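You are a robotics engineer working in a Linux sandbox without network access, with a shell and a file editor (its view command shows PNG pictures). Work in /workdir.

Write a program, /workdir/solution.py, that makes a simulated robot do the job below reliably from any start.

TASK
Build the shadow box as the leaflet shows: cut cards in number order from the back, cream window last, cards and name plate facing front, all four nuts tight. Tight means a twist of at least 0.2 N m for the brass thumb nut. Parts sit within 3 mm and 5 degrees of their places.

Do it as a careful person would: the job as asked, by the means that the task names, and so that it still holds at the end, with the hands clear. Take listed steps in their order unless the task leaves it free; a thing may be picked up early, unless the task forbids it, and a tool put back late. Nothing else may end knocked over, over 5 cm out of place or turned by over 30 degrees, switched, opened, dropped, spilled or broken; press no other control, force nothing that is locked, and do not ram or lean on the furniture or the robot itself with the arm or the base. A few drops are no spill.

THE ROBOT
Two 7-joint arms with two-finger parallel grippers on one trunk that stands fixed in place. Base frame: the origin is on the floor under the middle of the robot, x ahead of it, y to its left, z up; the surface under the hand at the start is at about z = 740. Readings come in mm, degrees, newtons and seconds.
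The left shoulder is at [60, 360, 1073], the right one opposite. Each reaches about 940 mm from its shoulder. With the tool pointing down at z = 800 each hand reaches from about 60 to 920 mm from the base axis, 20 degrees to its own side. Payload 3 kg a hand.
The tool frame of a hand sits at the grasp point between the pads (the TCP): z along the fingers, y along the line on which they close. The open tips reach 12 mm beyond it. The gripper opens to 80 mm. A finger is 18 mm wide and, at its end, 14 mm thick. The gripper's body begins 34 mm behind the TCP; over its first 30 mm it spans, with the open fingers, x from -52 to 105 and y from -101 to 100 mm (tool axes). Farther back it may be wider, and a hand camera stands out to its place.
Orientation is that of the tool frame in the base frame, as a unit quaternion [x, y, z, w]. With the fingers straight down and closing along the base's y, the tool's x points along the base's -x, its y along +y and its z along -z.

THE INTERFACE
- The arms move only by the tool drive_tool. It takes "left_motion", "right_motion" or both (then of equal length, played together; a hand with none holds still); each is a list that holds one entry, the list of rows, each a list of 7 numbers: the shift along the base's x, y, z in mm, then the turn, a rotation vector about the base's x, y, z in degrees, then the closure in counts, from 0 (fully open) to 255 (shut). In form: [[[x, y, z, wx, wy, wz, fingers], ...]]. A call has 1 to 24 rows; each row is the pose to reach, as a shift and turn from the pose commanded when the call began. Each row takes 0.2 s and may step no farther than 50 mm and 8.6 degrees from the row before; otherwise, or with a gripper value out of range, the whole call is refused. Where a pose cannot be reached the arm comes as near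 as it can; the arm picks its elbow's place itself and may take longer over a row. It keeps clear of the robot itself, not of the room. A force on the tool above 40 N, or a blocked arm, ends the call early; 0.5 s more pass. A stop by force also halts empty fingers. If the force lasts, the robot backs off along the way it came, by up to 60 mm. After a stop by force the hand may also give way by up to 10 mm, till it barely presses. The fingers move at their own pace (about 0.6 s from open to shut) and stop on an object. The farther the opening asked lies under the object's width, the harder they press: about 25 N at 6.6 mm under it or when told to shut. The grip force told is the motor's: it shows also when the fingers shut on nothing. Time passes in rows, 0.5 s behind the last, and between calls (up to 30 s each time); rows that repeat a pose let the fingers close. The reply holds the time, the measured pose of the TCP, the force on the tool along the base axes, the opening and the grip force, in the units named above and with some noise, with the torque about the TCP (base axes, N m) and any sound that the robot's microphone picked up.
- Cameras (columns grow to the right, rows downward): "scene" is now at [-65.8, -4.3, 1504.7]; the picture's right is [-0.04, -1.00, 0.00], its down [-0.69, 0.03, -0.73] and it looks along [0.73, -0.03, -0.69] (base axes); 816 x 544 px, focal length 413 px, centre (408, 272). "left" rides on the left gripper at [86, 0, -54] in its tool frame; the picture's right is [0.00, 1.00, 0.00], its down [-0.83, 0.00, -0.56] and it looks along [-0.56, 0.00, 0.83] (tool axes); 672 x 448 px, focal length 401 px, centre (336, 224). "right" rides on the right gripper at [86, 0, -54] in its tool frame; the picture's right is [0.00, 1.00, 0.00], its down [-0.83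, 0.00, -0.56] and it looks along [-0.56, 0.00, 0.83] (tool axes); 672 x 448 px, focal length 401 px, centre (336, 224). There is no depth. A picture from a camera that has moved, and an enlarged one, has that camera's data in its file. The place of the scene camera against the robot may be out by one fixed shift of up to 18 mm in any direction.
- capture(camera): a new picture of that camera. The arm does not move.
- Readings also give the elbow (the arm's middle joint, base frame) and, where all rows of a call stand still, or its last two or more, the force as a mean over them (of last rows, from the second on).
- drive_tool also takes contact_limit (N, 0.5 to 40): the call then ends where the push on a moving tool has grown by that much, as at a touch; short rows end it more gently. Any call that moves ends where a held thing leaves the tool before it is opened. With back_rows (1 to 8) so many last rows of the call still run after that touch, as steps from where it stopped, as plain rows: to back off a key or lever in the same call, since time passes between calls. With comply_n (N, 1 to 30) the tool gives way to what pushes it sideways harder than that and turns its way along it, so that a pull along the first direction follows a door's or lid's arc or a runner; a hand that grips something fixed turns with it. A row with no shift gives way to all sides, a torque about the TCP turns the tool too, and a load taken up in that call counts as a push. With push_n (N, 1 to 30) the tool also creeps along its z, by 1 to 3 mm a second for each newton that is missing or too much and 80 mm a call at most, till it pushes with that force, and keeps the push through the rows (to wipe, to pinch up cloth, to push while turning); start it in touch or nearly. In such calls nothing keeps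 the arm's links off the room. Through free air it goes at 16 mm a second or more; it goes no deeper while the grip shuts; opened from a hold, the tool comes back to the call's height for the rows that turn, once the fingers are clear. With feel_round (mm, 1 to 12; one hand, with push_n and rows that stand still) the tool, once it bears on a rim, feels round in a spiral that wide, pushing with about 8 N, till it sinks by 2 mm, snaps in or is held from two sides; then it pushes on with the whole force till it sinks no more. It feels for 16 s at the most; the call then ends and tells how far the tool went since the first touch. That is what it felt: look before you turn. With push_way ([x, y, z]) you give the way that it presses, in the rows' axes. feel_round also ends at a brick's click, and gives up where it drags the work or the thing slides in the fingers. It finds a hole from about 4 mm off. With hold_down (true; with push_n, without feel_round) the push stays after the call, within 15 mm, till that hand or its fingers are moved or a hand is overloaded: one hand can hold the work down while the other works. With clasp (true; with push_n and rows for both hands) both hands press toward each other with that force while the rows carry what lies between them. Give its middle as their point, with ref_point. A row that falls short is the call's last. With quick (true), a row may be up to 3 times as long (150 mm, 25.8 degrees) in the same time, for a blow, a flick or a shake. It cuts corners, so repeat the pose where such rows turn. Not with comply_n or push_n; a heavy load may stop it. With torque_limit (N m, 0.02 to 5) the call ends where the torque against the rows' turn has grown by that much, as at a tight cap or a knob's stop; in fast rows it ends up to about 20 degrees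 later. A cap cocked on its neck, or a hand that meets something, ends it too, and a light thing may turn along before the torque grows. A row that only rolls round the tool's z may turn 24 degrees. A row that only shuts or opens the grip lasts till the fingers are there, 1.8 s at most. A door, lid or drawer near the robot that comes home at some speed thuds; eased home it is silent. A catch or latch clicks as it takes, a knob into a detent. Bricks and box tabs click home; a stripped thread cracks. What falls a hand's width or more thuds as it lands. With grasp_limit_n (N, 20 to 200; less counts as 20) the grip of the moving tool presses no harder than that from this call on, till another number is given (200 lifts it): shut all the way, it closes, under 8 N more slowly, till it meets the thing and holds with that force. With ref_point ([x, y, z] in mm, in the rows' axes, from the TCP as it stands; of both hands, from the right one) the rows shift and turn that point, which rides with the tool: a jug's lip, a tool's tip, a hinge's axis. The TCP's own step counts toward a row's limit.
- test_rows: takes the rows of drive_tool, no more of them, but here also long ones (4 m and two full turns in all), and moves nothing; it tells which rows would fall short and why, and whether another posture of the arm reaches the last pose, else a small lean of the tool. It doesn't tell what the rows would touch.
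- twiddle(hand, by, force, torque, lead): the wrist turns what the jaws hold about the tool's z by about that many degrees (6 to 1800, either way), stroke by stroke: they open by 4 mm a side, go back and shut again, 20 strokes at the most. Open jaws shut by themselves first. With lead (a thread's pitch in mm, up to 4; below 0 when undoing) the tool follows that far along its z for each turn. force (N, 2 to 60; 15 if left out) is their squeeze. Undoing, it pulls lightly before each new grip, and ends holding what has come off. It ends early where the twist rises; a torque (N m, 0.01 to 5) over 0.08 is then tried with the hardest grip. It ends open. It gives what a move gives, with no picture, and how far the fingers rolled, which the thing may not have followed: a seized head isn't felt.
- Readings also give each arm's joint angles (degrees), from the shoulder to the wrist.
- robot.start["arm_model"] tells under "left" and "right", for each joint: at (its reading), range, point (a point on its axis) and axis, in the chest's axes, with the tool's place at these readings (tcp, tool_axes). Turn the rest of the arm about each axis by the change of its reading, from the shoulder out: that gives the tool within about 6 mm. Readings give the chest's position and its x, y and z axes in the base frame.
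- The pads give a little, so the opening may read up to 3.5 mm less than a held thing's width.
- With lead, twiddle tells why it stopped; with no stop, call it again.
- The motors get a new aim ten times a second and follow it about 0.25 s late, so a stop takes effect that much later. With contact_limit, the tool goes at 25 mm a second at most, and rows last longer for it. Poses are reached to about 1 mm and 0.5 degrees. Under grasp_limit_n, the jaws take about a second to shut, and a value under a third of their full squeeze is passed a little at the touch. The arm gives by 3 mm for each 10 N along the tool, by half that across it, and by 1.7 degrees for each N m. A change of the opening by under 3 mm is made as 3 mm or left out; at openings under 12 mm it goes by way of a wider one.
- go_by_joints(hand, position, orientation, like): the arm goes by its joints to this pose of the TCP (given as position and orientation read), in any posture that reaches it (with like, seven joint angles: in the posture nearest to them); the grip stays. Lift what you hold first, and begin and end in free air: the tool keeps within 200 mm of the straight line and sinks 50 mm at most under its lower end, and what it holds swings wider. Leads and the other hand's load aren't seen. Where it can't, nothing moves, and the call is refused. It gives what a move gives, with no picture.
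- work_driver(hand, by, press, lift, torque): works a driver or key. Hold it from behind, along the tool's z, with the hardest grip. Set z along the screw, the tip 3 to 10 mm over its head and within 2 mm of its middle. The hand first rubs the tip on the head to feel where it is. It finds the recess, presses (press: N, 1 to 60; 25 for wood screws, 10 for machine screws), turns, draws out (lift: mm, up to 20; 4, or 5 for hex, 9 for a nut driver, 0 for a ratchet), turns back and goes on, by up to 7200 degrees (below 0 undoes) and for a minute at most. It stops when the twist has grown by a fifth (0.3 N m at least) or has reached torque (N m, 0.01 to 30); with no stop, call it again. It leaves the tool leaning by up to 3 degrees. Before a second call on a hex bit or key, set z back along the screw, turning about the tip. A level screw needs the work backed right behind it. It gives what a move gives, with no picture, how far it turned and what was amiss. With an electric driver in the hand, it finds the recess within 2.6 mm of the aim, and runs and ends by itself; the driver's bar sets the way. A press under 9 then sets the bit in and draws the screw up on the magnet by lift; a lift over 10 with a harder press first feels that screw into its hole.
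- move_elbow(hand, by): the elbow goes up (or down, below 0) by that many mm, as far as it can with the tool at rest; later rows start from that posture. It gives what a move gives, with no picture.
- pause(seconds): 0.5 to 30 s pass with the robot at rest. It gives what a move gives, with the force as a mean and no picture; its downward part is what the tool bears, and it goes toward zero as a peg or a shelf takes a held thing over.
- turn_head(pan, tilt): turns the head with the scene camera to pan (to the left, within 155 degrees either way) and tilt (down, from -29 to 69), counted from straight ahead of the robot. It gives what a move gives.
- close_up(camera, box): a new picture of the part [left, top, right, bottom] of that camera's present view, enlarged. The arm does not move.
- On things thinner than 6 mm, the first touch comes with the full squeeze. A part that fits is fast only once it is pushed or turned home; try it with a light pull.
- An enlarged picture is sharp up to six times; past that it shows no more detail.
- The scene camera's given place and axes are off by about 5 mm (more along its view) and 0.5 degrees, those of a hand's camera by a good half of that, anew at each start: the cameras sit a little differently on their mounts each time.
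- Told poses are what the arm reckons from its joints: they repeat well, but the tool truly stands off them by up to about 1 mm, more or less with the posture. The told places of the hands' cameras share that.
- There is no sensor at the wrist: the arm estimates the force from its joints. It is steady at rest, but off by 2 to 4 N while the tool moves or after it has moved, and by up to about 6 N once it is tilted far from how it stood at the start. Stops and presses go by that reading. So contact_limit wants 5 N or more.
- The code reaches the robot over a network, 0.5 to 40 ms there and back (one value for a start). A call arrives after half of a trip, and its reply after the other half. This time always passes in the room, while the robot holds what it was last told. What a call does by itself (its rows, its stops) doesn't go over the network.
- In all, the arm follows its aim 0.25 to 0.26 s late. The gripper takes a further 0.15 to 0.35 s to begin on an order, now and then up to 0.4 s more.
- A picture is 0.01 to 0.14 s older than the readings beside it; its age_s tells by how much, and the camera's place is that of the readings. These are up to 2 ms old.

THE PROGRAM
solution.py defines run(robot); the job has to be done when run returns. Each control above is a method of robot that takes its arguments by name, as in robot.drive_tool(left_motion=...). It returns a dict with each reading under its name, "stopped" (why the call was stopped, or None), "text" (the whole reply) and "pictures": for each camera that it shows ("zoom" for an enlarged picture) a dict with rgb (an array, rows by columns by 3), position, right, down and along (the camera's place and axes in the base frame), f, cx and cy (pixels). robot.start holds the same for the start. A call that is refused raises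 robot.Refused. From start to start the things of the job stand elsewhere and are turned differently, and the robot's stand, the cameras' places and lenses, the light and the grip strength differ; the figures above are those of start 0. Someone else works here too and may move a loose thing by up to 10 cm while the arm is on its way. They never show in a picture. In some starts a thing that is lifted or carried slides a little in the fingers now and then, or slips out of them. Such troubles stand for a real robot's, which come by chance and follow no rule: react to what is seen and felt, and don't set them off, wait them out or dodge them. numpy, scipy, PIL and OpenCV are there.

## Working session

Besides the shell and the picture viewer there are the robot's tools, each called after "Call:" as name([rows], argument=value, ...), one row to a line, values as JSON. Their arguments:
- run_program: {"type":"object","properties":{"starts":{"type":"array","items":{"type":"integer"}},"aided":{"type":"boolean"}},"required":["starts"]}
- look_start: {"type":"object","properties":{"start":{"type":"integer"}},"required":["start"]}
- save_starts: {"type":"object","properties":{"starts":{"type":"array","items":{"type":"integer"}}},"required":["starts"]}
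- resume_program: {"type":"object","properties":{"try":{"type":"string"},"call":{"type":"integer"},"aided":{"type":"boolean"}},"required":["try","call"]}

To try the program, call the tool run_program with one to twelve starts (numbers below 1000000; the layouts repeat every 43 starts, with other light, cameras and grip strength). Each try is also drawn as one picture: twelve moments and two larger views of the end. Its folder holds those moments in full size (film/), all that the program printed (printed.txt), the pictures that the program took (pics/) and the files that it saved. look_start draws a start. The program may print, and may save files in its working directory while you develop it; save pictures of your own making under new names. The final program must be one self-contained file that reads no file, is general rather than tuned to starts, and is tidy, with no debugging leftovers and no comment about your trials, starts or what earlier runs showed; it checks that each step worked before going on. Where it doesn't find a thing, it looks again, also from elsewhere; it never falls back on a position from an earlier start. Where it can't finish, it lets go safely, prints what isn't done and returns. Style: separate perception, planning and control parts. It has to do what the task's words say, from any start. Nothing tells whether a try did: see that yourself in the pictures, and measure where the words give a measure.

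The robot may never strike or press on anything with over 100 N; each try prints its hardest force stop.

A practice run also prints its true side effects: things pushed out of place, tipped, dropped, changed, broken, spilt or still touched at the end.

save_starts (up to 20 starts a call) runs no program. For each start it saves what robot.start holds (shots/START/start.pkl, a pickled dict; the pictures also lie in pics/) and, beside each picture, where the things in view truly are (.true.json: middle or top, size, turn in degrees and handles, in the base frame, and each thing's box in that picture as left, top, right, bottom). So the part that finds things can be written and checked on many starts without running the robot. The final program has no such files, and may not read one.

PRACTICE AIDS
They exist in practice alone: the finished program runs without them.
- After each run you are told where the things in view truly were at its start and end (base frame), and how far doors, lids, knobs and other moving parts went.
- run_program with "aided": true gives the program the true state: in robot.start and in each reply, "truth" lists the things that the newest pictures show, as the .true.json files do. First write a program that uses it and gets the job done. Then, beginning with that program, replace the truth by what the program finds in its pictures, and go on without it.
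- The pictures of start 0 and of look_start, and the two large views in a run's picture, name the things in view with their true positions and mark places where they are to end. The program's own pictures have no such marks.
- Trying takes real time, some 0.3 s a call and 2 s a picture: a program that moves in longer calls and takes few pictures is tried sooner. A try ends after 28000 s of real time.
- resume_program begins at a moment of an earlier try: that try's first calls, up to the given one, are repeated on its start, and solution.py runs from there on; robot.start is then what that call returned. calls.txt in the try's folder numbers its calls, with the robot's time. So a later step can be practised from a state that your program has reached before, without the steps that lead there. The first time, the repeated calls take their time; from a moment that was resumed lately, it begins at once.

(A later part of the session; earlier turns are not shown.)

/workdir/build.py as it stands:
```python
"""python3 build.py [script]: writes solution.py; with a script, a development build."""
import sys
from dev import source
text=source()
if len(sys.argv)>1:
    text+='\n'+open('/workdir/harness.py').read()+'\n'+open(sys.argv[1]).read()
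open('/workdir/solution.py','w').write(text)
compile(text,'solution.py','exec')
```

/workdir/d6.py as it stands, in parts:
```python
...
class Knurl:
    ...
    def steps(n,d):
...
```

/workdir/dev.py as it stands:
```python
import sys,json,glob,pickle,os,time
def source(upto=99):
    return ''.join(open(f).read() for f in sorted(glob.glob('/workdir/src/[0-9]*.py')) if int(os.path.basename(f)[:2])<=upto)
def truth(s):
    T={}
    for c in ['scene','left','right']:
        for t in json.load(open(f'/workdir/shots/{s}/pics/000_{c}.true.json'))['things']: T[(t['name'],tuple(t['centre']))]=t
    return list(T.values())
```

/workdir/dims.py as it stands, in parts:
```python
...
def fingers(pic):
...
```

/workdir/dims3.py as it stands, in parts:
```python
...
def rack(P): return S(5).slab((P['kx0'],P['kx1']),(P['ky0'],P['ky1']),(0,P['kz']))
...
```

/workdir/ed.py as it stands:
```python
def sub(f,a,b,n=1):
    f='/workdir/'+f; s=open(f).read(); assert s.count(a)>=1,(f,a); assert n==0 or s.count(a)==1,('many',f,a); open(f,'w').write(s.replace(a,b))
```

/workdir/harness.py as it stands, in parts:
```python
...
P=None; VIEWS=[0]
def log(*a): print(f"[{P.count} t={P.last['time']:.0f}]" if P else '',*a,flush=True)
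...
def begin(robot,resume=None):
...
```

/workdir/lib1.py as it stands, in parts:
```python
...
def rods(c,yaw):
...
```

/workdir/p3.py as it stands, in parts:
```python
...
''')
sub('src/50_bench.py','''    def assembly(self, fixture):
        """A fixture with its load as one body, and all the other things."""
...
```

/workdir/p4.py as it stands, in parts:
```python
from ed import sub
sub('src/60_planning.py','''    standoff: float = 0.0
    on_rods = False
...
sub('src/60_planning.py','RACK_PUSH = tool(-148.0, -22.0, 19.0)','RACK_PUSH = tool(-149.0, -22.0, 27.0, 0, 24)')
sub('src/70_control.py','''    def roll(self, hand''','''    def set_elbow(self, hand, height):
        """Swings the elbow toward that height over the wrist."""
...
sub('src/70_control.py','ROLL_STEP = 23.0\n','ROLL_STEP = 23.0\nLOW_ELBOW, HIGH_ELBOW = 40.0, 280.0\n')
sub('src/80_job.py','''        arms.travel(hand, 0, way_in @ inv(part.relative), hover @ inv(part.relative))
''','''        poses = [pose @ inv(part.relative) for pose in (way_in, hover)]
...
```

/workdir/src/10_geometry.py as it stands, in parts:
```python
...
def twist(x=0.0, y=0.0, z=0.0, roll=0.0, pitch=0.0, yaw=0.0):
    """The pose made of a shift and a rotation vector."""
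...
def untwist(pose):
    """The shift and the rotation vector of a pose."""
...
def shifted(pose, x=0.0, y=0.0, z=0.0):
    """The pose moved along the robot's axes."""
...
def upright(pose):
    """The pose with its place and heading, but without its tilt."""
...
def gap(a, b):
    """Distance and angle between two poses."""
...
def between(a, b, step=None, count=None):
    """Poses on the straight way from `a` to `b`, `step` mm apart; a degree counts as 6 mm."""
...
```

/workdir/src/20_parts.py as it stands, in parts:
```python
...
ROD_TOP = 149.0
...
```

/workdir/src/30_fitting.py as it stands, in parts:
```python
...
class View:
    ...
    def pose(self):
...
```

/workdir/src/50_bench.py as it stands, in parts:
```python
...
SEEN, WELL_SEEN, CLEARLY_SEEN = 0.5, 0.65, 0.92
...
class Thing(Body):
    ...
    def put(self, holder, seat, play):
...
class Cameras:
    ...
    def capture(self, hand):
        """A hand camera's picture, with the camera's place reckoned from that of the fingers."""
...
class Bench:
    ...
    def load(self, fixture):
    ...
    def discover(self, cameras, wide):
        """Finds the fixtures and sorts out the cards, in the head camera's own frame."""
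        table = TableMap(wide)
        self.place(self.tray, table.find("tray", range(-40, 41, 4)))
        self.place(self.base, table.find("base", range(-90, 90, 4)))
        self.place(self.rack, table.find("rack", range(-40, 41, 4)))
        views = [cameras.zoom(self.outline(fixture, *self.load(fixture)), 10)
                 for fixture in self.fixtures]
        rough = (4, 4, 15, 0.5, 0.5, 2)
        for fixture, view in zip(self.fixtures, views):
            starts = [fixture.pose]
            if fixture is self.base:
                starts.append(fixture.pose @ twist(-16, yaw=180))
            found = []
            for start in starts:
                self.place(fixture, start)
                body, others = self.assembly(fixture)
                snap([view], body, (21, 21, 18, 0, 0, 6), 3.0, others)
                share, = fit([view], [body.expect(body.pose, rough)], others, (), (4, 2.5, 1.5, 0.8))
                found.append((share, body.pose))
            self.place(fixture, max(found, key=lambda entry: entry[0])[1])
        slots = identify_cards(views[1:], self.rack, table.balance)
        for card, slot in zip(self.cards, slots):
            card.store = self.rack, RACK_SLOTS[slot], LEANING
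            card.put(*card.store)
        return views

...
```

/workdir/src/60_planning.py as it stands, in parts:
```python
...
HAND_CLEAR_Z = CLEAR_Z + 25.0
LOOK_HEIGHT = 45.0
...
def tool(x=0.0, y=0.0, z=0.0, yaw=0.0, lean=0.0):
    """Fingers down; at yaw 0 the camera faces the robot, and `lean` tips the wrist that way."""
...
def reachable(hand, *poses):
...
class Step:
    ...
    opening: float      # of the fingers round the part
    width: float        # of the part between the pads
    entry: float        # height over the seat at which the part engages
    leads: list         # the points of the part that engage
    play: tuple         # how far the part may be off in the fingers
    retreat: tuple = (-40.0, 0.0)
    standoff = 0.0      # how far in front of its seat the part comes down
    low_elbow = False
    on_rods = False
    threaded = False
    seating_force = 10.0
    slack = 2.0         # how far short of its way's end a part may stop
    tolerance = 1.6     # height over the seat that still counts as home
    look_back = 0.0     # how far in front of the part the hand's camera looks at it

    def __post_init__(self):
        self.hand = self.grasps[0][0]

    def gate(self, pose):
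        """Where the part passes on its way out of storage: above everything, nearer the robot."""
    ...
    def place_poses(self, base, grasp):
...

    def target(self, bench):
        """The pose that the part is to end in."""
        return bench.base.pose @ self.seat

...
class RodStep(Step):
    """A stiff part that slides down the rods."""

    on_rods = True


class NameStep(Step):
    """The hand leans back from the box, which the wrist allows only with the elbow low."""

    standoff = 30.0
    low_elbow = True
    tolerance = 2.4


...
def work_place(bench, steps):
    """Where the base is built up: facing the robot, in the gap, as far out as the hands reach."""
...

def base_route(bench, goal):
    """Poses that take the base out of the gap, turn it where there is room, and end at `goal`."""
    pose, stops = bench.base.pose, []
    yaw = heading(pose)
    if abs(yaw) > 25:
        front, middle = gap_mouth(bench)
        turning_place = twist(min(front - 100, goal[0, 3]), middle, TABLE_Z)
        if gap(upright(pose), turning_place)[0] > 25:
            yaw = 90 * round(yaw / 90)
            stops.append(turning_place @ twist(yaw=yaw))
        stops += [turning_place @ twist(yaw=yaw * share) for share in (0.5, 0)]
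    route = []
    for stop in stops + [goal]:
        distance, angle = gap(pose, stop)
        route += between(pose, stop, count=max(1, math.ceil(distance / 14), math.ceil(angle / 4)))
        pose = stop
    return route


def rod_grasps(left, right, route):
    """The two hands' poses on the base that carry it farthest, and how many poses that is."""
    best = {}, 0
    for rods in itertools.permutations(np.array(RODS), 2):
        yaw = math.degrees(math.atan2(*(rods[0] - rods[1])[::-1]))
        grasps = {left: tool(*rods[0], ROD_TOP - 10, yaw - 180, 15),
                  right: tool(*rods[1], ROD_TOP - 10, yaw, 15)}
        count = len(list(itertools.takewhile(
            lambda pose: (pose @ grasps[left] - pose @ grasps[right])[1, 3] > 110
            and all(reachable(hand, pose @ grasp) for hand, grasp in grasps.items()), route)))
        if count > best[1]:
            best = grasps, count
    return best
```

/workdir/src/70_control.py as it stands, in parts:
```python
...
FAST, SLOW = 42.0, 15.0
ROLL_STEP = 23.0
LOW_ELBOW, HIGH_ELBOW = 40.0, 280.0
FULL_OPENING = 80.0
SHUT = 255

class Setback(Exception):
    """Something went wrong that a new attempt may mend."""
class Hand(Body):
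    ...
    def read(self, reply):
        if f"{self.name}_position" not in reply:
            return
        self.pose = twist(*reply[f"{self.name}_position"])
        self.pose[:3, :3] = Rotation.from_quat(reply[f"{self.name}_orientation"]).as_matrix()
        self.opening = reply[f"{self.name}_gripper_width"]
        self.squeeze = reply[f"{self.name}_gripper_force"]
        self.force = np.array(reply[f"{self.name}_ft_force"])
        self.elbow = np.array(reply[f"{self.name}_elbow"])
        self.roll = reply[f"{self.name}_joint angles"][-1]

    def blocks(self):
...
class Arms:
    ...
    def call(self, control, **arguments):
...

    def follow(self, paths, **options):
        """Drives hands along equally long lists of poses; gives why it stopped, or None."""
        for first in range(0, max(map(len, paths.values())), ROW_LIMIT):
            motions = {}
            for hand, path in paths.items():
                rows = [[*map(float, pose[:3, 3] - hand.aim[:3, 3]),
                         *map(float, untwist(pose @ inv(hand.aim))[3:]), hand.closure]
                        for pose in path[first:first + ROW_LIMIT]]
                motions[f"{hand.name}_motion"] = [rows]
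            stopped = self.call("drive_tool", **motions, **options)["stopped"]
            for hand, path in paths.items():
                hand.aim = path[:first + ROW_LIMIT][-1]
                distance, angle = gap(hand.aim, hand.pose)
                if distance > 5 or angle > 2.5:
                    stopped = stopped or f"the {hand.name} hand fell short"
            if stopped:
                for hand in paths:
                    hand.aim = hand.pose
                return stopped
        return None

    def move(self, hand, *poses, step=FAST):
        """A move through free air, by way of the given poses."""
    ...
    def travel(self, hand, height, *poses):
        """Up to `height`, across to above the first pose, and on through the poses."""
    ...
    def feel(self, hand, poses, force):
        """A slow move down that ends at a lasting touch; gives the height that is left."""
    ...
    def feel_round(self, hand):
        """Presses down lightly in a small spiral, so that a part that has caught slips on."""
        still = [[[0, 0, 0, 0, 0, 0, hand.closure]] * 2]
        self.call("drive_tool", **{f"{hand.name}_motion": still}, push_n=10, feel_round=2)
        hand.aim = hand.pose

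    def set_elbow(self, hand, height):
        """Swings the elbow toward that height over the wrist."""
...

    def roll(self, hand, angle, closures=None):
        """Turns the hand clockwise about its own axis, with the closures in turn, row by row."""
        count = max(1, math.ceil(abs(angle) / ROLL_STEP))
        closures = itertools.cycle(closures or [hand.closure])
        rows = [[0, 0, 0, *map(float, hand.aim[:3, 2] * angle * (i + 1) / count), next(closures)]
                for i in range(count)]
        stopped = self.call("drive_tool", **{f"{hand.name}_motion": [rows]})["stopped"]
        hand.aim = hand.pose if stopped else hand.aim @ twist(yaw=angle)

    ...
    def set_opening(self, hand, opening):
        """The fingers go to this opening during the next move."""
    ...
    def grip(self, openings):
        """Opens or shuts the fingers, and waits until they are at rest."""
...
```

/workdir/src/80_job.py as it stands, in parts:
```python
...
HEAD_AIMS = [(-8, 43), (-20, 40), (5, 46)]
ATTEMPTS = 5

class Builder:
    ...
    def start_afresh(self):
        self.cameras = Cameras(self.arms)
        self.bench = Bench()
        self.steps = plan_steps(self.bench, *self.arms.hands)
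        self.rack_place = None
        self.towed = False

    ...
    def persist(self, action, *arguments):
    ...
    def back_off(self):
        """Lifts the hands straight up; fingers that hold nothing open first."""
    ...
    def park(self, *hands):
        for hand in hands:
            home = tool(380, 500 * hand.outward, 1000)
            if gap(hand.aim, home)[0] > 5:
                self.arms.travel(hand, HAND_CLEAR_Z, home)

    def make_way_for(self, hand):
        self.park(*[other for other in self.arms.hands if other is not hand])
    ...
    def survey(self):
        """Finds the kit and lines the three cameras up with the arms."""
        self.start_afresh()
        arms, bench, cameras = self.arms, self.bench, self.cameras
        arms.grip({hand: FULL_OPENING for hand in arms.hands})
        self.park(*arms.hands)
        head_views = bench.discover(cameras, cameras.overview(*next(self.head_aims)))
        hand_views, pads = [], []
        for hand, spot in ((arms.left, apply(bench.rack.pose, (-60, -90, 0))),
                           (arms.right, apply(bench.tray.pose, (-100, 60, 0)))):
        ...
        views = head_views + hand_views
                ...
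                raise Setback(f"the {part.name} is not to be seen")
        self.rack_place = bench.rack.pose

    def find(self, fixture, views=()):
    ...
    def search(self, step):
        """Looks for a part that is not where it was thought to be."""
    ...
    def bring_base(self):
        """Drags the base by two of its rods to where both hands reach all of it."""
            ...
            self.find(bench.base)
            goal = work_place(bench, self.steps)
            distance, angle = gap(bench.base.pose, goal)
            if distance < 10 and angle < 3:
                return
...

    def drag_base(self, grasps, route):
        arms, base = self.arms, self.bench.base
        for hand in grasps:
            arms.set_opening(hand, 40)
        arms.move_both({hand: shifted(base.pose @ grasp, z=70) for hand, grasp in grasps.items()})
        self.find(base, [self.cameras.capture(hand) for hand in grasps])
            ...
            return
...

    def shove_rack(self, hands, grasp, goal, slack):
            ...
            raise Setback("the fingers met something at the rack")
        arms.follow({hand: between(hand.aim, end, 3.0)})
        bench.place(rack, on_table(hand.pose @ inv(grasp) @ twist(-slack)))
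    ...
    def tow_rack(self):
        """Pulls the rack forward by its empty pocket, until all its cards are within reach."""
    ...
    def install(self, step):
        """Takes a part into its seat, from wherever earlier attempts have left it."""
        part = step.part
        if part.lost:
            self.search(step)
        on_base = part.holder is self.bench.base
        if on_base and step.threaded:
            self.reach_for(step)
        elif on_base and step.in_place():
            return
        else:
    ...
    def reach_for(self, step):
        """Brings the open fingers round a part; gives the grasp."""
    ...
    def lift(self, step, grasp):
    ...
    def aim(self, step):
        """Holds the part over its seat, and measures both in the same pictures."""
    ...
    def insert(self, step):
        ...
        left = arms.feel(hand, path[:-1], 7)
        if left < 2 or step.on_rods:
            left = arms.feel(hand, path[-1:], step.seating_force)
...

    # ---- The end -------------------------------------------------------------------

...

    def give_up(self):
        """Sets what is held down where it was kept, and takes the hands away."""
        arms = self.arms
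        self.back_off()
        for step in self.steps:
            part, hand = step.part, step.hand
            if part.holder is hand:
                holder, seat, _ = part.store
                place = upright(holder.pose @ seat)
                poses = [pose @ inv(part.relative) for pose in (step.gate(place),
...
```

```bash
cd /workdir; python3 - <<'E'
import re,glob
n=0
for f in sorted(glob.glob('runs/0[23]*/printed.txt')):
    L=open(f).read().split('\n')
    for i,l in enumerate(L[:-2]):
        if 'measure' in l and ' base ' in L[i+2]:
            m=re.search(r'^\s+(.*) ([\d.]+) \[([^\]]*)\]',L[i+1])
            if not m: continue
            n+=1
            v=[abs(float(x)) for x in m.group(3).split()]
            if (max(v[:3])>2 or max(v[3:])>1.5) and 'name' not in m.group(1): print(f.split('/')[1],l[:14],L[i+1])
print(n)
E
```

```text
030_start18 [383 t=556] me        top plate 0.77 [ 0.2   0.04 -4.9  -0.15  0.01 -0.06]
030_start18 [399 t=569] me        top plate 0.89 [-0.34 -0.16  2.23 -0.   -1.43  0.97]
030_start18 [407 t=577] me        top plate 0.88 [ 0.1   0.1  -4.89 -0.2   0.01 -0.14]
030_start18 [423 t=590] me        top plate 0.94 [-0.64 -0.05  4.3   0.01  0.46  0.08]
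030_start18 [431 t=598] me        top plate 0.86 [ 0.11 -0.11 -4.83 -0.07  0.04 -0.06]
030_start18 [455 t=619] me        top plate 0.83 [ 0.25 -0.28 -2.04 -0.23  0.02  0.17]
030_start18 [507 t=920] me        nut 2 0.9 [-0.47 -0.    3.08 -0.01  0.01  0.01]
030_start4 [331 t=468] me        pink card 9 0.95 [ 0.09  3.08 -3.55  1.7  -0.    0.16]
030_start4 [352 t=495] me        green card 10 0.89 [-0.31 -3.76 -2.89 -2.04  0.07  0.01]
030_start4 [416 t=580] me        top plate 0.84 [-0.52  0.34 -5.72  0.    0.14 -0.24]
030_start4 [424 t=588] me        top plate 0.87 [ 0.05 -0.17 -4.96 -0.13 -0.11  0.02]
030_start4 [440 t=601] me        top plate 0.94 [ 0.24  0.23  4.63 -0.15 -0.24 -0.05]
030_start4 [448 t=608] me        top plate 0.87 [ 0.13 -0.2  -4.92 -0.13 -0.12  0.05]
030_start4 [464 t=622] me        top plate 0.98 [ 1.29  0.13  4.02 -0.12  0.12 -0.18]
030_start4 [472 t=629] me        top plate 0.86 [-0.21 -0.39 -5.1   0.12 -0.05 -0.02]
030_start4 [488 t=642] me        top plate 0.87 [-0.93  0.15  4.89 -0.1   0.53 -0.07]
034_start18 [100 t=180] me        right side 0.99 [-2.05  0.69  0.62  0.09 -0.03  0.33]
034_start24 [508 t=1168] m        nut 3 0.58 [-0.32  0.13 -4.52 -0.03 -0.07 -0.  ]
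037_start33 [229 t=378] me        beige card 5 0.98 [-0.09 -6.   -3.21 -3.33  0.04  0.02]
037_start33 [237 t=390] me        beige card 5 0.78 [ 0.65 -0.8  -2.26 -0.1   0.15 -0.02]
303
```

```bash
cd /workdir; cat > e3.py <<'E'
def tr(b,tag):
    r=P.capture(camera='right'); h=b.arms.right
    print(tag,'aim',untwist(h.aim),'err',untwist(inv(h.aim)@h.pose),'force',h.force,P.last['right_joint angles'],P.last['right_elbow'])
def run(robot):
    b=begin(robot,'037_start33/mark_install1.pkl'); arms=b.arms; step=b.steps[2]; part=step.part; P.verbose=True
    _f=Arms.follow
    def follow(self,paths,**o):
        want={h:p[-1] for h,p in paths.items()}
        r=_f(self,paths,**o)
        for h,p in want.items(): log('follow',h.name,r,'want',p[:3,3],'err',h.pose[:3,3]-p[:3,3],untwist(h.pose@inv(p))[3:],'force',h.force,P.last[h.name+'_joint angles'])
        return r
    Arms.follow=follow
    try:
        b.tow_rack()
    except Exception: traceback.print_exc(file=sys.stdout)
    P.capture(camera='right'); b.park(*arms.hands)
    for h in arms.hands:
        log(h.elbow); r=P.move_elbow(hand=h.name,by=60.0); log(r['text'])
E
python3 build.py e3.py; grep MARK runs/037_start33/printed.txt | head -5
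```

```text
[28 t=50] MARK survey
[63 t=126] MARK bring_base
[87 t=160] MARK install0
[110 t=194] MARK install1
[143 t=247] MARK install2
```

Call:
resume_program(try="037_start33", call=110)

```text
start 33: the program ran to its end; ended at 219 s after 13 calls; force stops 0; side effects: none; picture: runs/039_start33/film.png
truly, at the start (base frame, mm): shadow box base middle [701.0, -139.0, 814.0], turned 95.0 degrees; grooved side middle [765.0, 22.0, 808.0], turned 90.0 degrees; grooved side middle [765.0, -519.0, 814.0], turned -90.0 degrees; blue cut card middle [837.0, 137.0, 807.0], turned -90.0 degrees; yellow cut card middle [672.0, 137.0, 807.0], turned -90.0 degrees; purple cut card middle [767.0, 137.0, 807.0], turned -90.0 degrees; teal cut card middle [885.0, 137.0, 807.0], turned -90.0 degrees; beige cut card middle [720.0, 137.0, 807.0], turned -90.0 degrees; brown cut card middle [814.0, 137.0, 807.0], turned -90.0 degrees; red cut card middle [649.0, 137.0, 807.0], turned -90.0 degrees; white cut card middle [743.0, 137.0, 807.0], turned -90.0 degrees; pink cut card middle [861.0, 137.0, 807.0], turned -90.0 degrees; green cut card middle [696.0, 137.0, 808.0], turned -90.0 degrees; cream window card middle [790.0, 137.0, 808.0], turned -90.0 degrees; clear top plate middle [813.0, -388.0, 784.0], turned -90.0 degrees; brass name plate middle [660.0, -388.0, 769.0], turned -90.0 degrees
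truly, at the end (base frame, mm): shadow box base middle [480.0, -139.0, 814.0], turned -90.0 degrees; grooved side middle [488.0, -55.0, 818.0], turned 90.0 degrees; grooved side middle [489.0, -223.0, 818.0], turned -90.0 degrees; blue cut card middle [776.0, 130.0, 807.0], turned -92.0 degrees; yellow cut card middle [611.0, 138.0, 808.0], turned -92.0 degrees; purple cut card middle [705.0, 133.0, 807.0], turned -92.0 degrees; teal cut card middle [823.0, 128.0, 807.0], turned -92.0 degrees; beige cut card middle [658.0, 136.0, 807.0], turned -92.0 degrees; brown cut card middle [753.0, 131.0, 807.0], turned -92.0 degrees; red cut card middle [588.0, 139.0, 807.0], turned -92.0 degrees; white cut card middle [682.0, 134.0, 807.0], turned -92.0 degrees; pink cut card middle [800.0, 130.0, 807.0], turned -92.0 degrees; green cut card middle [637.0, 136.0, 807.0], turned -92.0 degrees; cream window card middle [731.0, 132.0, 807.0], turned -92.0 degrees; clear top plate middle [813.0, -388.0, 784.0], turned -90.0 degrees; brass name plate middle [660.0, -388.0, 769.0], turned -90.0 degrees
.7] [-19.0, 58.4, 59.4, 92.2, -34.8, 43.9, -47.3]
[119 t=216] follow right None want [ 380. -500. 1000.] err [-0.7  0.4 -0.8] [0.11 0.   0.  ] force [0.1 1.9 3.1] [-149.0, 49.4, 125.3, 156.7, -43.0, 64.8, 10.0]
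[120 t=216] track rack (9, 3) ['0120_scene'] 0.95 [707.78 133.77  -2.45] moved [ 6.27 -1.41 -3.1 ] 0.2s
[121 t=216] [ -37.1  362.8 1385.1]
[122 t=218] POSTURE move_elbow left [-10.2, -31.1, -14.1, 159.6, -9.4, 51.4, -16.9] [-37.1, 362.8, 1385.1] [379.1, 499.6, 1000.5]
[122 t=218] move_elbow ['left hand out of reach, approached as far as the arm can: row 1']
[122 t=218] time: 217.6
left_position: [379.1, 499.6, 1000.5]
left_orientation: [0.005, 1.0, 0.001, -0.002]
left_ft_force: [1.9, -0.8, -0.5]
left_moment: [0.05, 0.21, -0.05]
left_gripper_width: 43.9
left_gripper_force: 0.0
left_joint angles: [-10.2, -31.1, -14.1, 159.6, -9.4, 51.4, -16.9]
left_elbow: [-37.1, 362.8, 1385.1]
left hand out of reach, approached as far as the arm can: row 1
right_position: [379.7, -500.0, 999.9]
right_orientation: [-0.001, 1.0, 0.001, 0.0]
right_ft_force: [-1.4, 1.1, 2.1]
right_moment: [-0.1, -0.13, -0.07]
right_gripper_width: 80.0
right_gripper_force: 0.1
right_joint angles: [-148.9, 49.4, 125.3, 156.6, -43.0, 64.9, 10.0]
right_elbow: [-84.0, -525.2, 1314.9]
chest position: [-0.1, 0.1, 1073.1]
chest axes: [[1.0, 0.0, 0.0], [0.0, 1.0, 0.0], [0.0, 0.0, 1.0]]
head pan, tilt: [-7.9, 43.0]
[122 t=218] [ -85.  -524.9 1315. ]
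[123 t=219] POSTURE move_elbow right [-161.1, 40.0, 136.4, 157.9, -31.5, 57.7, 0.9] [-70.0, -464.8, 1354.0] [380.3, -499.3, 1000.3]
[123 t=219] move_elbow ['right hand out of reach, approached as far as the arm can: row 1']
[123 t=219] time: 218.7
left_position: [379.1, 499.9, 1000.3]
left_orientation: [0.005, 1.0, 0.001, -0.002]
left_ft_force: [0.7, 0.0, -0.1]
left_moment: [-0.02, 0.01, -0.1]
left_gripper_width: 43.9
left_gripper_force: 0.1
left_joint angles: [-10.2, -31.2, -14.1, 159.6, -9.4, 51.3, -16.8]
left_elbow: [-37.1, 362.8, 1385.1]
right_position: [380.3, -499.3, 1000.3]
right_orientation: [-0.001, 1.0, 0.001, 0.0]
right_ft_force: [0.2, 0.9, 0.7]
right_moment: [-0.08, 0.06, 0.02]
right_gripper_width: 80.0
right_gripper_force: 0.0
right_joint angles: [-161.1, 40.0, 136.4, 157.9, -31.5, 57.7, 0.9]
right_elbow: [-70.0, -464.8, 1354.0]
right hand out of reach, approached as far as the arm can: row 1
chest position: [0.0, 0.4, 1073.1]
chest axes: [[1.0, 0.0001, -0.0001], [-0.0001, 1.0, -0.0003], [0.0001, 0.0003, 1.0]]
head pan, tilt: [-7.9, 43.0]
```

```bash
cd /workdir; grep -E "follow|feel|track" runs/039_start33/printed.txt | cut -c1-260
```

```text
[111 t=198] follow right None want [747.72  19.22 908.7 ] err [0.48 0.08 0.  ] [ 0.16 -0.    0.08] force [-1.2  1.4  0.6] [-10.5, 65.3, 56.4, 72.3, -32.6, 52.2, -53.2]
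[112 t=198] track rack () ['0112_right'] 0.92 [766.86 137.16  -0.04] moved [0.48 0.66 0.04] 0.3s
[113 t=201] follow right None want [748.28  19.87 793.7 ] err [ 0.02  0.43 -0.5 ] [ 0.16  0.04 -0.12] force [-1.6  1.2  2.4] [-7.1, 75.8, 51.7, 68.3, -35.9, 45.2, -55.6]
[114 t=202] follow right None want [748.28  19.87 768.7 ] err [-0.28  0.03 -0.3 ] [ 0.16  0.04 -0.12] force [-1.2  0.3  2. ] [-6.0, 78.2, 50.6, 66.5, -36.0, 44.0, -56.6]
[114 t=202] feel limit 10 left -0.3 force [-1.2  0.3  2. ] at [748.   19.9 768.4]
[116 t=209] follow right None want [673.99  18.51 768.7 ] err [ 4.31 -1.01  2.1 ] [ 0.09 -0.06 -1.35] force [7.8 2.5 3.8] [-13.3, 70.0, 50.2, 88.7, -40.5, 34.0, -48.5]
[117 t=210] follow right None want [681.33  17.58 768.7 ] err [ 0.07 -0.18  0.5 ] [ 0.16  0.28 -0.42] force [-2.9 -0.1  3.8] [-13.0, 70.4, 50.1, 87.7, -40.2, 34.4, -48.5]
[118 t=212] follow right None want [681.33  17.58 908.7 ] err [ 0.57 -0.08  0.2 ] [0.08 0.1  0.04] force [-1.8  1.6 -0.7] [-19.0, 58.4, 59.4, 92.2, -34.8, 43.9, -47.3]
[119 t=216] follow right None want [ 380. -500. 1000.] err [-0.7  0.4 -0.8] [0.11 0.   0.  ] force [0.1 1.9 3.1] [-149.0, 49.4, 125.3, 156.7, -43.0, 64.8, 10.0]
[120 t=216] track rack (9, 3) ['0120_scene'] 0.95 [707.78 133.77  -2.45] moved [ 6.27 -1.41 -3.1 ] 0.2s
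```

```bash
cd /workdir; python3 - <<'E'
from ed import sub
# posture reset
sub('src/70_control.py','''LOW_ELBOW, HIGH_ELBOW = 40.0, 280.0
''','''LOW_ELBOW, HIGH_ELBOW = 40.0, 280.0
REST_POSTURE = [-10.0, -31.0, -14.0, 160.0, -9.0, 51.0, -17.0]
''')
sub('src/70_control.py','''        self.roll = reply[f"{self.name}_joint angles"][-1]
''','''        self.joints = np.array(reply[f"{self.name}_joint angles"])
        self.roll = self.joints[-1]
''')
sub('src/70_control.py','''    def roll(self, hand, angle, closures=None):''','''    def unwind(self, hand):
        """Brings a parked arm whose joints have drifted back to its posture of rest."""
        if np.abs(hand.joints - REST_POSTURE).max() < 35:
            return
        try:
            self.call("go_by_joints", hand=hand.name, position=hand.aim[:3, 3].tolist(),
                      orientation=Rotation.from_matrix(hand.aim[:3, :3]).as_quat().tolist(),
                      like=REST_POSTURE)
        except Setback:
            self.set_elbow(hand, HIGH_ELBOW)
        hand.aim = hand.pose

    def roll(self, hand, angle, closures=None):''')
sub('src/70_control.py','''        self.call("drive_tool", **{f"{hand.name}_motion": still}, push_n=10, feel_round=2)''',
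'''        self.call("drive_tool", **{f"{hand.name}_motion": still}, push_n=10, push_way=[0, 0, -1],
                  feel_round=2)''')
sub('src/70_control.py','''                if distance > 5 or angle > 2.5:''','''                if distance > lag or angle > lag / 2:''')
sub('src/70_control.py','''    def follow(self, paths, **options):
        """Drives hands along equally long lists of poses; gives why it stopped, or None."""''','''    def follow(self, paths, lag=5.0, **options):
        """Drives hands along equally long lists of poses; gives why it stopped, or None.

        A hand may end `lag` mm off its aim.
        """''')
sub('src/80_job.py','''                self.arms.travel(hand, HAND_CLEAR_Z, home)
''','''                self.arms.travel(hand, HAND_CLEAR_Z, home)
                self.arms.unwind(hand)
''')
sub('src/80_job.py',"arms.follow({hand: between(hand.aim, end, 3.0)})","arms.follow({hand: between(hand.aim, end, 3.0)}, lag=9.0)")
# discovery check
sub('src/50_bench.py','''        """Finds the fixtures and sorts out the cards, in the head camera's own frame."""''','''        """Finds the fixtures and sorts out the cards, in the head camera's own frame.

        Gives an enlarged view of each fixture, or None if one of them is not found.
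        """''')
sub('src/50_bench.py','''            self.place(fixture, max(found, key=lambda entry: entry[0])[1])
''','''            share, pose = max(found, key=lambda entry: entry[0])
            if share < SEEN:
                return None
            self.place(fixture, pose)
''')
sub('src/80_job.py','''        hand_views, pads = [], []
''','''        if head_views is None:
            raise Setback("the kit is not all in the head camera's view")
        hand_views, pads = [], []
''')
# feel round for the name plate
sub('src/60_planning.py','''    on_rods = False
''','''    stiff = False       # may be pressed and wiggled into its seat
''')
sub('src/60_planning.py','''    """A stiff part that slides down the rods."""

    on_rods = True
''','''    """A part that slides down the rods."""

    stiff = True
''')
sub('src/60_planning.py','''    standoff = 30.0
''','''    stiff = True
    standoff = 30.0
''')
sub('src/80_job.py',"step.on_rods","step.stiff",0)
# base fetched again
sub('src/60_planning.py','''def rod_grasps(left, right, route):
    """The two hands' poses on the base that carry it farthest, and how many poses that is."""
    best = {}, 0
''','''def rod_grasps(left, right, route, loaded):
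    """The two hands' poses on the base that carry it farthest, and how many poses that is."""
    best = {}, 0
    height = ROD_TOP + 2 if loaded else ROD_TOP - 10
''')
sub('src/60_planning.py','''tool(*rods[0], ROD_TOP - 10, yaw - 180, 15)''','''tool(*rods[0], height, yaw - 180, 15)''')
sub('src/60_planning.py','''tool(*rods[1], ROD_TOP - 10, yaw, 15)''','''tool(*rods[1], height, yaw, 15)''')
sub('src/80_job.py','''        self.rack_place = None
''','''        self.rack_place = self.work_place = None
''')
sub('src/80_job.py','''        self.rack_place = bench.rack.pose
''','''        self.rack_place, self.work_place = bench.rack.pose, work_place(bench, self.steps)
''')
sub('src/80_job.py','''            goal = work_place(bench, self.steps)
            distance, angle = gap(bench.base.pose, goal)
''','''            distance, angle = gap(bench.base.pose, self.work_place)
''')
sub('src/80_job.py','''base_route(bench, goal)
            grasps, count = rod_grasps(*arms.hands, route)''','''base_route(bench, self.work_place)
            grasps, count = rod_grasps(*arms.hands, route, bool(bench.load(bench.base)))''')
sub('src/80_job.py','''    def drag_base(self, grasps, route):
        arms, base = self.arms, self.bench.base
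        for hand in grasps:
            arms.set_opening(hand, 40)
''','''    def base_astray(self):
        """Whether the base has been moved off the work place while its rods can still be held."""
        base = self.bench.base
        distance, angle = gap(base.pose, self.work_place)
        return (distance > 35 or angle > 12) and self.bench.top_plate.holder is not base

    def drag_base(self, grasps, route):
        arms, base = self.arms, self.bench.base
        for hand in grasps:
            arms.set_opening(hand, 40)
''')
sub('src/80_job.py','''        part = step.part
        if part.lost:
            self.search(step)
''','''        part = step.part
        if self.base_astray():
            self.put_back(step)
            self.park(*self.arms.hands)
            self.bring_base()
        if part.lost:
            self.search(step)
''')
sub('src/80_job.py','''    # ---- The end ---''','''    def put_back(self, step):
        """Sets a part down where it was kept, if it is in the fingers."""
        arms, part, hand = self.arms, step.part, step.hand
        if part.holder is not hand:
            return
        holder, seat, _ = part.store
        place = upright(holder.pose @ seat)
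        poses = [pose @ inv(part.relative)
                 for pose in (step.gate(place), shifted(place, z=24), place)]
        arms.travel(hand, 0, *poses[:2])
        arms.feel(hand, poses[2:], 6)
        arms.grip({hand: step.opening})
        part.put(*part.store)
        arms.move(hand, shifted(hand.aim, z=LOOK_HEIGHT), step=SLOW)

    # ---- The end ---''')
s=open('src/80_job.py').read()
a=s.index('    def give_up(self):'); b=s.index('def run(robot):')
s=s[:a]+'''    def give_up(self):
        """Sets what is held down where it was kept, and takes the hands away."""
        self.back_off()
        for step in self.steps:
            self.put_back(step)
        self.park(*self.arms.hands)


'''+s[b:]
s=s.replace('ATTEMPTS = 5','ATTEMPTS = 6')
open('src/80_job.py','w').write(s)
E
grep -n "work_place" src/*.py
```

```text
src/60_planning.py:260:def work_place(bench, steps):
src/80_job.py:20:        self.rack_place = self.work_place = None
src/80_job.py:105:        self.rack_place, self.work_place = bench.rack.pose, work_place(bench, self.steps)
src/80_job.py:160:            distance, angle = gap(bench.base.pose, self.work_place)
src/80_job.py:163:            route = [bench.base.pose] + base_route(bench, self.work_place)
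src/80_job.py:173:        distance, angle = gap(base.pose, self.work_place)
```

```bash
cd /workdir; python3 - <<'E'
from ed import sub
sub('src/80_job.py','''        if self.base_astray():
''','''        if self.base_astray() and not step.deliverable(self.bench):
''')
sub('src/60_planning.py','''    def target(self, bench):
        """The pose that the part is to end in."""
''','''    def deliverable(self, bench):
        """Whether the part is in the fingers and its seat within their reach."""
        return self.part.holder is self.hand and reachable(
            self.hand, *self.place_poses(bench.base.pose, inv(self.part.relative)))

    def target(self, bench):
        """The pose that the part is to end in."""
''')
E
cat > e3.py <<'E'
def run(robot):
    b=begin(robot,'037_start1/mark_install2.pkl'); arms=b.arms; B=b.bench
    b.work_place=B.base.pose
    try:
        b.park(*arms.hands); log([h.joints for h in arms.hands])
        old=B.base.pose; b.work_place=old@twist(-40,70,0,yaw=20); b.persist(b.bring_base); b.park(*arms.hands); log([h.joints for h in arms.hands])
        b.work_place=old; B.place(B.base,old)
        for i in (3,4): b.persist(b.install,b.steps[i])
        step=b.steps[13]; _t=step.target; step.target=lambda bench:_t(bench)@twist(2.6)
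        b.persist(b.install,step); b.park(*arms.hands); log([h.joints for h in arms.hands])
        step=b.steps[5]; b.lift(step,b.reach_for(step)); b.aim(step); b.give_up()
    except Exception: traceback.print_exc(file=sys.stdout)
E
python3 build.py e3.py
```

```text
(no output)
```

Call:
resume_program(try="037_start1", call=110)

```text
start 1: the program ran to its end; ended at 394 s after 134 calls; force stops 0; side effects: none; picture: runs/040_start1/film.png
truly, at the start (base frame, mm): shadow box base middle [654.0, -135.0, 814.0], turned -98.0 degrees; grooved side middle [665.0, 22.0, 808.0], turned 90.0 degrees; grooved side middle [665.0, -519.0, 814.0], turned -90.0 degrees; blue cut card middle [737.0, 137.0, 807.0], turned -90.0 degrees; yellow cut card middle [572.0, 137.0, 807.0], turned -90.0 degrees; purple cut card middle [667.0, 137.0, 807.0], turned -90.0 degrees; teal cut card middle [785.0, 137.0, 807.0], turned -90.0 degrees; beige cut card middle [620.0, 137.0, 807.0], turned -90.0 degrees; brown cut card middle [714.0, 137.0, 807.0], turned -90.0 degrees; red cut card middle [549.0, 137.0, 807.0], turned -90.0 degrees; white cut card middle [643.0, 137.0, 807.0], turned -90.0 degrees; pink cut card middle [761.0, 137.0, 807.0], turned -90.0 degrees; green cut card middle [596.0, 137.0, 808.0], turned -90.0 degrees; cream window card middle [690.0, 137.0, 808.0], turned -90.0 degrees; clear top plate middle [713.0, -388.0, 784.0], turned -90.0 degrees; brass name plate middle [560.0, -388.0, 769.0], turned -90.0 degrees
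truly, at the end (base frame, mm): shadow box base middle [481.0, -139.0, 814.0], turned -91.0 degrees; grooved side middle [490.0, -55.0, 818.0], turned 89.0 degrees; grooved side middle [487.0, -223.0, 818.0], turned -91.0 degrees; blue cut card middle [543.0, -141.0, 817.0], turned -91.0 degrees; yellow cut card middle [533.0, -140.0, 817.0], turned -91.0 degrees; purple cut card middle [522.0, -141.0, 817.0], turned -91.0 degrees; teal cut card middle [781.0, 140.0, 807.0], turned -94.0 degrees; beige cut card middle [621.0, 150.0, 807.0], turned -94.0 degrees; brown cut card middle [715.0, 144.0, 807.0], turned -94.0 degrees; red cut card middle [550.0, 155.0, 807.0], turned -94.0 degrees; white cut card middle [644.0, 148.0, 807.0], turned -94.0 degrees; pink cut card middle [762.0, 141.0, 807.0], turned -94.0 degrees; green cut card middle [597.0, 151.0, 807.0], turned -94.0 degrees; cream window card middle [692.0, 146.0, 807.0], turned -94.0 degrees; clear top plate middle [713.0, -388.0, 784.0], turned -90.0 degrees; brass name plate middle [405.0, -138.0, 766.0], turned -91.0 degrees
ce on the tool changed by as much as was asked; the commanded pose now l [380.0, 499.8, 1000.4] [400.4, -138.0, 787.2]
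[212 t=345] feel limit 10.0 left 7.3 force [-0.3 -0.8  1. ] at [ 400.4 -138.   787.2]
[213 t=349] STOPPED drive_tool stopped in row 2 (right hand): it sank and bears again, or is held from two sides; the commanded pose is now t [380.0, 499.9, 1000.3] [397.9, -138.4, 779.9]
[213 t=349] feel_round force [ 0.6 -1.5  1.2] at [ 397.9 -138.4  779.9]
[214 t=350] feel limit 10 left 0.1 force [-0.1 -2.4  0.9] at [ 397.9 -138.4  780. ]
[219 t=353] track base () ['0218_scene', '0219_right'] 0.8 [ 488.65 -139.17   -0.83] moved [-0.1  -0.02  0.03] 0.4s
[219 t=353] measure ['0218_scene', '0219_right'] sway [0.09 0.14 0.01] [ 0.19 -0.09  0.17]
       name plate 1.0 [ 0.09 -0.36  0.36 -0.04  0.14  0.  ]
       base 0.64 [ 0.23  0.05  0.    0.    0.   -0.02]
       left side 0.99 [-0.29  0.02  0.09 -0.02  0.17  0.  ]
       right side 1.0 [ 0.17 -0.07  0.2  -0.04 -0.02 -0.1 ]
[221 t=359] POSTURE move_elbow right [-7.8, -21.6, 49.3, 166.5, 3.5, 10.1, 39.3] [3.2, -289.0, 1387.0] [397.6, -138.6, 936.1]
[221 t=359] MARK install13
[222 t=361] [array([  9.3, -35.6, -34. , 158.7, -24. ,  54.3,  -5.2]), array([-15.9, -30.6,  -8. , 159.9,  -5.4,  50.4, -19.5])]
[225 t=365] track rack () ['0224_scene', '0225_left'] 0.89 [666.52 146.14  -3.54] moved [-0.47 -0.43  0.03] 0.4s
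[225 t=365] measure ['0224_scene', '0225_left'] sway [ 0.02 -0.05  0.56] [-0.15  0.12  0.37]
       teal card 4 0.98 [-0.24  0.2  -0.41  0.04  0.65 -0.02]
       rack 0.9 [-0.09  0.24  0.    0.    0.   -0.  ]
       pink card 9 0.94 [-0.15  0.4  -0.1   0.03  1.05  0.06]
[227 t=369] feel limit 8 left -0.3 force [ 0.8 -0.5  0.5] at [791.6 165.2 864. ]
[230 t=372] grip [(1.2, 32.7)]
[235 t=379] track base () ['0234_scene', '0235_left'] 0.95 [ 489.   -139.04   -0.81] moved [0.11 0.09 0.04] 0.2s
[235 t=379] measure ['0234_scene', '0235_left'] sway [0.11 0.2  0.45] [-0.12 -0.33  0.15]
       teal card 4 0.97 [-0.34 -0.2  -0.12  0.01  0.3   0.19]
       base 0.99 [-0.15  0.15  0.    0.    0.   -0.05]
       left side 0.96 [ 0.28  0.24  0.07  0.11 -0.15 -0.13]
       right side 0.97 [-0.48  0.37 -0.06  0.18  0.1  -0.02]
[235 t=379] SETBACK None
[240 t=386] STOPPED drive_tool stopped in row 4 (left hand): the force on the tool changed by as much as was asked; the commanded pose now li [784.6, 165.1, 877.9] [380.4, -499.6, 999.5]
[240 t=386] feel limit 6 left 13.3 force [0.8 0.2 2.6] at [784.6 165.1 877.9]
```

```bash
cd /workdir; grep -vE "^  |POSTURE drive" runs/040_start1/printed.txt | cut -c1-200 | head -70
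```

```text
[111 t=206] [array([-11.4, -30.6, -12.7, 159.5,  -8.6,  51.1, -16.9]), array([-41.3, -31.5,  18.5, 159.2,  12. ,  51.8, -32.6])]
[111 t=206] ===== bring_base
[112 t=206] track base (9, 3) ['0112_scene'] 0.95 [ 488.44 -140.87   -0.36] moved [-0.12 -0.38 -0.03] 0.2s
[115 t=210] track base () ['0114_left', '0115_right'] 0.84 [ 489.16 -141.22   -0.32] moved [ 0.73 -0.34  0.03] 0.6s
[118 t=214] grip [(5.3, 33.1), (5.3, 32.9)]
[123 t=220] track base (9, 3) ['0123_scene'] 0.94 [449.57 -73.91  19.44] moved [-1.32 -1.68 -0.45] 0.1s
[123 t=220] MARK bring_base
[125 t=227] [array([-11.4, -30.9, -12.8, 159.6,  -8.4,  50.8, -17.1]), array([-43. , -31.9,  20.2, 159.4,  13.4,  51.6, -34. ])]
[125 t=227] ===== install3 yellow card 2
[128 t=231] track rack () ['0127_scene', '0128_left'] 0.78 [665.86 146.99  -3.79] moved [-1.03 10.06 -3.97] 0.4s
[128 t=231] measure ['0127_scene', '0128_left'] sway [-0.2   1.02  0.33] [ 0.16  0.9  -1.57]
[130 t=235] feel limit 8 left 0.4 force [2.  0.8 2.8] at [575.6 152.8 865.3]
[133 t=238] grip [(1.2, 33.3)]
[138 t=244] track base () ['0137_scene', '0138_left'] 0.27 [ 488.56 -140.49   -0.33] moved [ 0.  0. -0.] 0.5s
[139 t=244] track base (9, 3) ['0139_scene'] 0.18 [ 488.56 -140.49   -0.33] moved [ 0.  0. -0.] 0.4s
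[140 t=244] track base (9, 3) ['0140_scene'] 0.19 [ 488.56 -140.49   -0.33] moved [ 0.  0. -0.] 0.3s
[141 t=244] track base (120, 40) ['0141_scene'] 0.94 [447.89 -70.32  19.46] moved [-41.07  69.93  19.78] 1.7s
Trying again: the base had to be searched for.
[141 t=244] SETBACK the base had to be searched for
[147 t=251] track base () ['0146_scene', '0147_left'] 0.97 [448.47 -70.11  19.48] moved [ 0.62 -0.    0.02] 0.2s
[147 t=251] measure ['0146_scene', '0147_left'] sway [-0.36 -0.21 -0.26] [-0.11  0.    0.25]
[149 t=255] feel limit 7 left 0.1 force [0.3 1.1 0.2] at [489.9 -55.4 972.2]
[150 t=260] feel limit 10.0 left 0.7 force [ 0.2  0.4 -0.1] at [490.6 -55.3 875.8]
[155 t=263] track base () ['0154_scene', '0155_left'] 0.94 [449.71 -70.15  19.45] moved [ 0.81 -0.54 -0.05] 0.5s
[155 t=263] measure ['0154_scene', '0155_left'] sway [-0.1  -0.14  0.32] [0.13 0.04 0.27]
[155 t=263] MARK install3
[155 t=263] ===== install4 purple card 3
[157 t=268] track base (9, 3) ['0157_scene'] 0.96 [448.3  -70.39  19.48] moved [-0.69 -0.19 -0.02] 0.1s
[160 t=272] track base () ['0159_left', '0160_right'] 0.85 [449.16 -70.32  19.46] moved [ 0.83 -0.22 -0.02] 0.5s
[163 t=276] grip [(5.3, 33.0), (5.3, 32.7)]
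[168 t=282] track base (9, 3) ['0168_scene'] 0.95 [ 488.23 -137.94   -0.9 ] moved [-1.75  2.1  -0.81] 0.2s
[172 t=288] track rack () ['0171_scene', '0172_left'] 0.89 [666.77 146.65  -3.56] moved [ 1.45 -0.05  0.16] 0.3s
[172 t=288] measure ['0171_scene', '0172_left'] sway [-0.19 -0.03  1.33] [ 0.34 -0.22  0.06]
[174 t=292] feel limit 8 left 0.6 force [-0.9 -0.5  2. ] at [668.4  94.6 865. ]
[177 t=295] grip [(1.4, 33.0)]
[182 t=301] track base () ['0181_scene', '0182_left'] 0.97 [ 488.83 -138.72   -0.88] moved [ 0.61 -0.77  0.02] 0.2s
[182 t=301] measure ['0181_scene', '0182_left'] sway [-0.24 -0.21 -0.23] [-0.18 -0.09  0.26]
[184 t=305] feel limit 7 left 0.3 force [1.2 1.1 1.1] at [ 519.8 -192.8  972.4]
[185 t=310] feel limit 10.0 left 0.4 force [0.9 1.3 0.5] at [ 520.5 -192.7  875.5]
[190 t=313] track base () ['0189_scene', '0190_left'] 0.94 [ 489.06 -138.74   -0.86] moved [ 0.13 -0.03 -0.  ] 0.2s
[190 t=313] measure ['0189_scene', '0190_left'] sway [-0.14  0.13  0.24] [-0.07 -0.13 -0.08]
[190 t=313] MARK install4
[190 t=313] ===== install13 name plate
[194 t=321] track tray () ['0193_scene', '0194_right'] 0.74 [ 713.87 -388.05    0.13] moved [ 0.5  -0.01  0.05] 0.4s
[194 t=321] measure ['0193_scene', '0194_right'] sway [ 0.18  0.13 -0.27] [0.17 0.23 0.11]
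[196 t=324] feel limit 8 left 0.2 force [0.2 0.7 1.7] at [ 552.5 -388.5  783.4]
[199 t=327] grip [(69.0, 33.3)]
[203 t=335] POSTURE move_elbow right [-25.6, -75.1, 85.0, 162.2, 83.7, 53.7, -7.8] [-177.9, -154.9, 1160.9] [369.6, -137.2, 935.7]
[207 t=338] track base () ['0206_scene', '0207_right'] 0.9 [ 488.97 -139.24   -0.9 ] moved [ 0.16 -0.69 -0.04] 0.3s
[207 t=338] measure ['0206_scene', '0207_right'] sway [0.01 0.18 0.08] [-0.03  0.09  0.08]
[209 t=341] STOPPED drive_tool stopped in row 3 (right hand): the force on the tool changed by as much as was asked; the commanded pose now l [380.0, 499.8, 1000.3] [400.5, -138.0, 787.4]
[210 t=343] STOPPED drive_tool stopped in row 2 (right hand): the force on the tool changed by as much as was asked; the commanded pose now l [380.0, 499.9, 1000.3] [400.4, -138.0, 787.4]
[210 t=343] feel limit 7 left 5.2 force [-0.3  0.   1.4] at [ 400.4 -138.   787.4]
[211 t=344] STOPPED drive_tool stopped in row 2 (right hand): the force on the tool changed by as much as was asked; the commanded pose now l [379.9, 499.8, 1000.4] [400.1, -138.0, 787.2]
[212 t=345] STOPPED drive_tool stopped in row 2 (right hand): the force on the tool changed by as much as was asked; the commanded pose now l [380.0, 499.8, 1000.4] [400.4, -138.0, 787.2]
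[212 t=345] feel limit 10.0 left 7.3 force [-0.3 -0.8  1. ] at [ 400.4 -138.   787.2]
[213 t=349] STOPPED drive_tool stopped in row 2 (right hand): it sank and bears again, or is held from two sides; the commanded pose is now t [380.0, 499.9, 1000.3] [397.9, -138.4, 779.9]
[213 t=349] feel_round force [ 0.6 -1.5  1.2] at [ 397.9 -138.4  779.9]
[214 t=350] feel limit 10 left 0.1 force [-0.1 -2.4  0.9] at [ 397.9 -138.4  780. ]
[219 t=353] track base () ['0218_scene', '0219_right'] 0.8 [ 488.65 -139.17   -0.83] moved [-0.1  -0.02  0.03] 0.4s
[219 t=353] measure ['0218_scene', '0219_right'] sway [0.09 0.14 0.01] [ 0.19 -0.09  0.17]
[221 t=359] POSTURE move_elbow right [-7.8, -21.6, 49.3, 166.5, 3.5, 10.1, 39.3] [3.2, -289.0, 1387.0] [397.6, -138.6, 936.1]
[221 t=359] MARK install13
[222 t=361] [array([  9.3, -35.6, -34. , 158.7, -24. ,  54.3,  -5.2]), array([-15.9, -30.6,  -8. , 159.9,  -5.4,  50.4, -19.5])]
[225 t=365] track rack () ['0224_scene', '0225_left'] 0.89 [666.52 146.14  -3.54] moved [-0.47 -0.43  0.03] 0.4s
[225 t=365] measure ['0224_scene', '0225_left'] sway [ 0.02 -0.05  0.56] [-0.15  0.12  0.37]
[227 t=369] feel limit 8 left -0.3 force [ 0.8 -0.5  0.5] at [791.6 165.2 864. ]
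[230 t=372] grip [(1.2, 32.7)]
[235 t=379] track base () ['0234_scene', '0235_left'] 0.95 [ 489.   -139.04   -0.81] moved [0.11 0.09 0.04] 0.2s
[235 t=379] measure ['0234_scene', '0235_left'] sway [0.11 0.2  0.45] [-0.12 -0.33  0.15]
```

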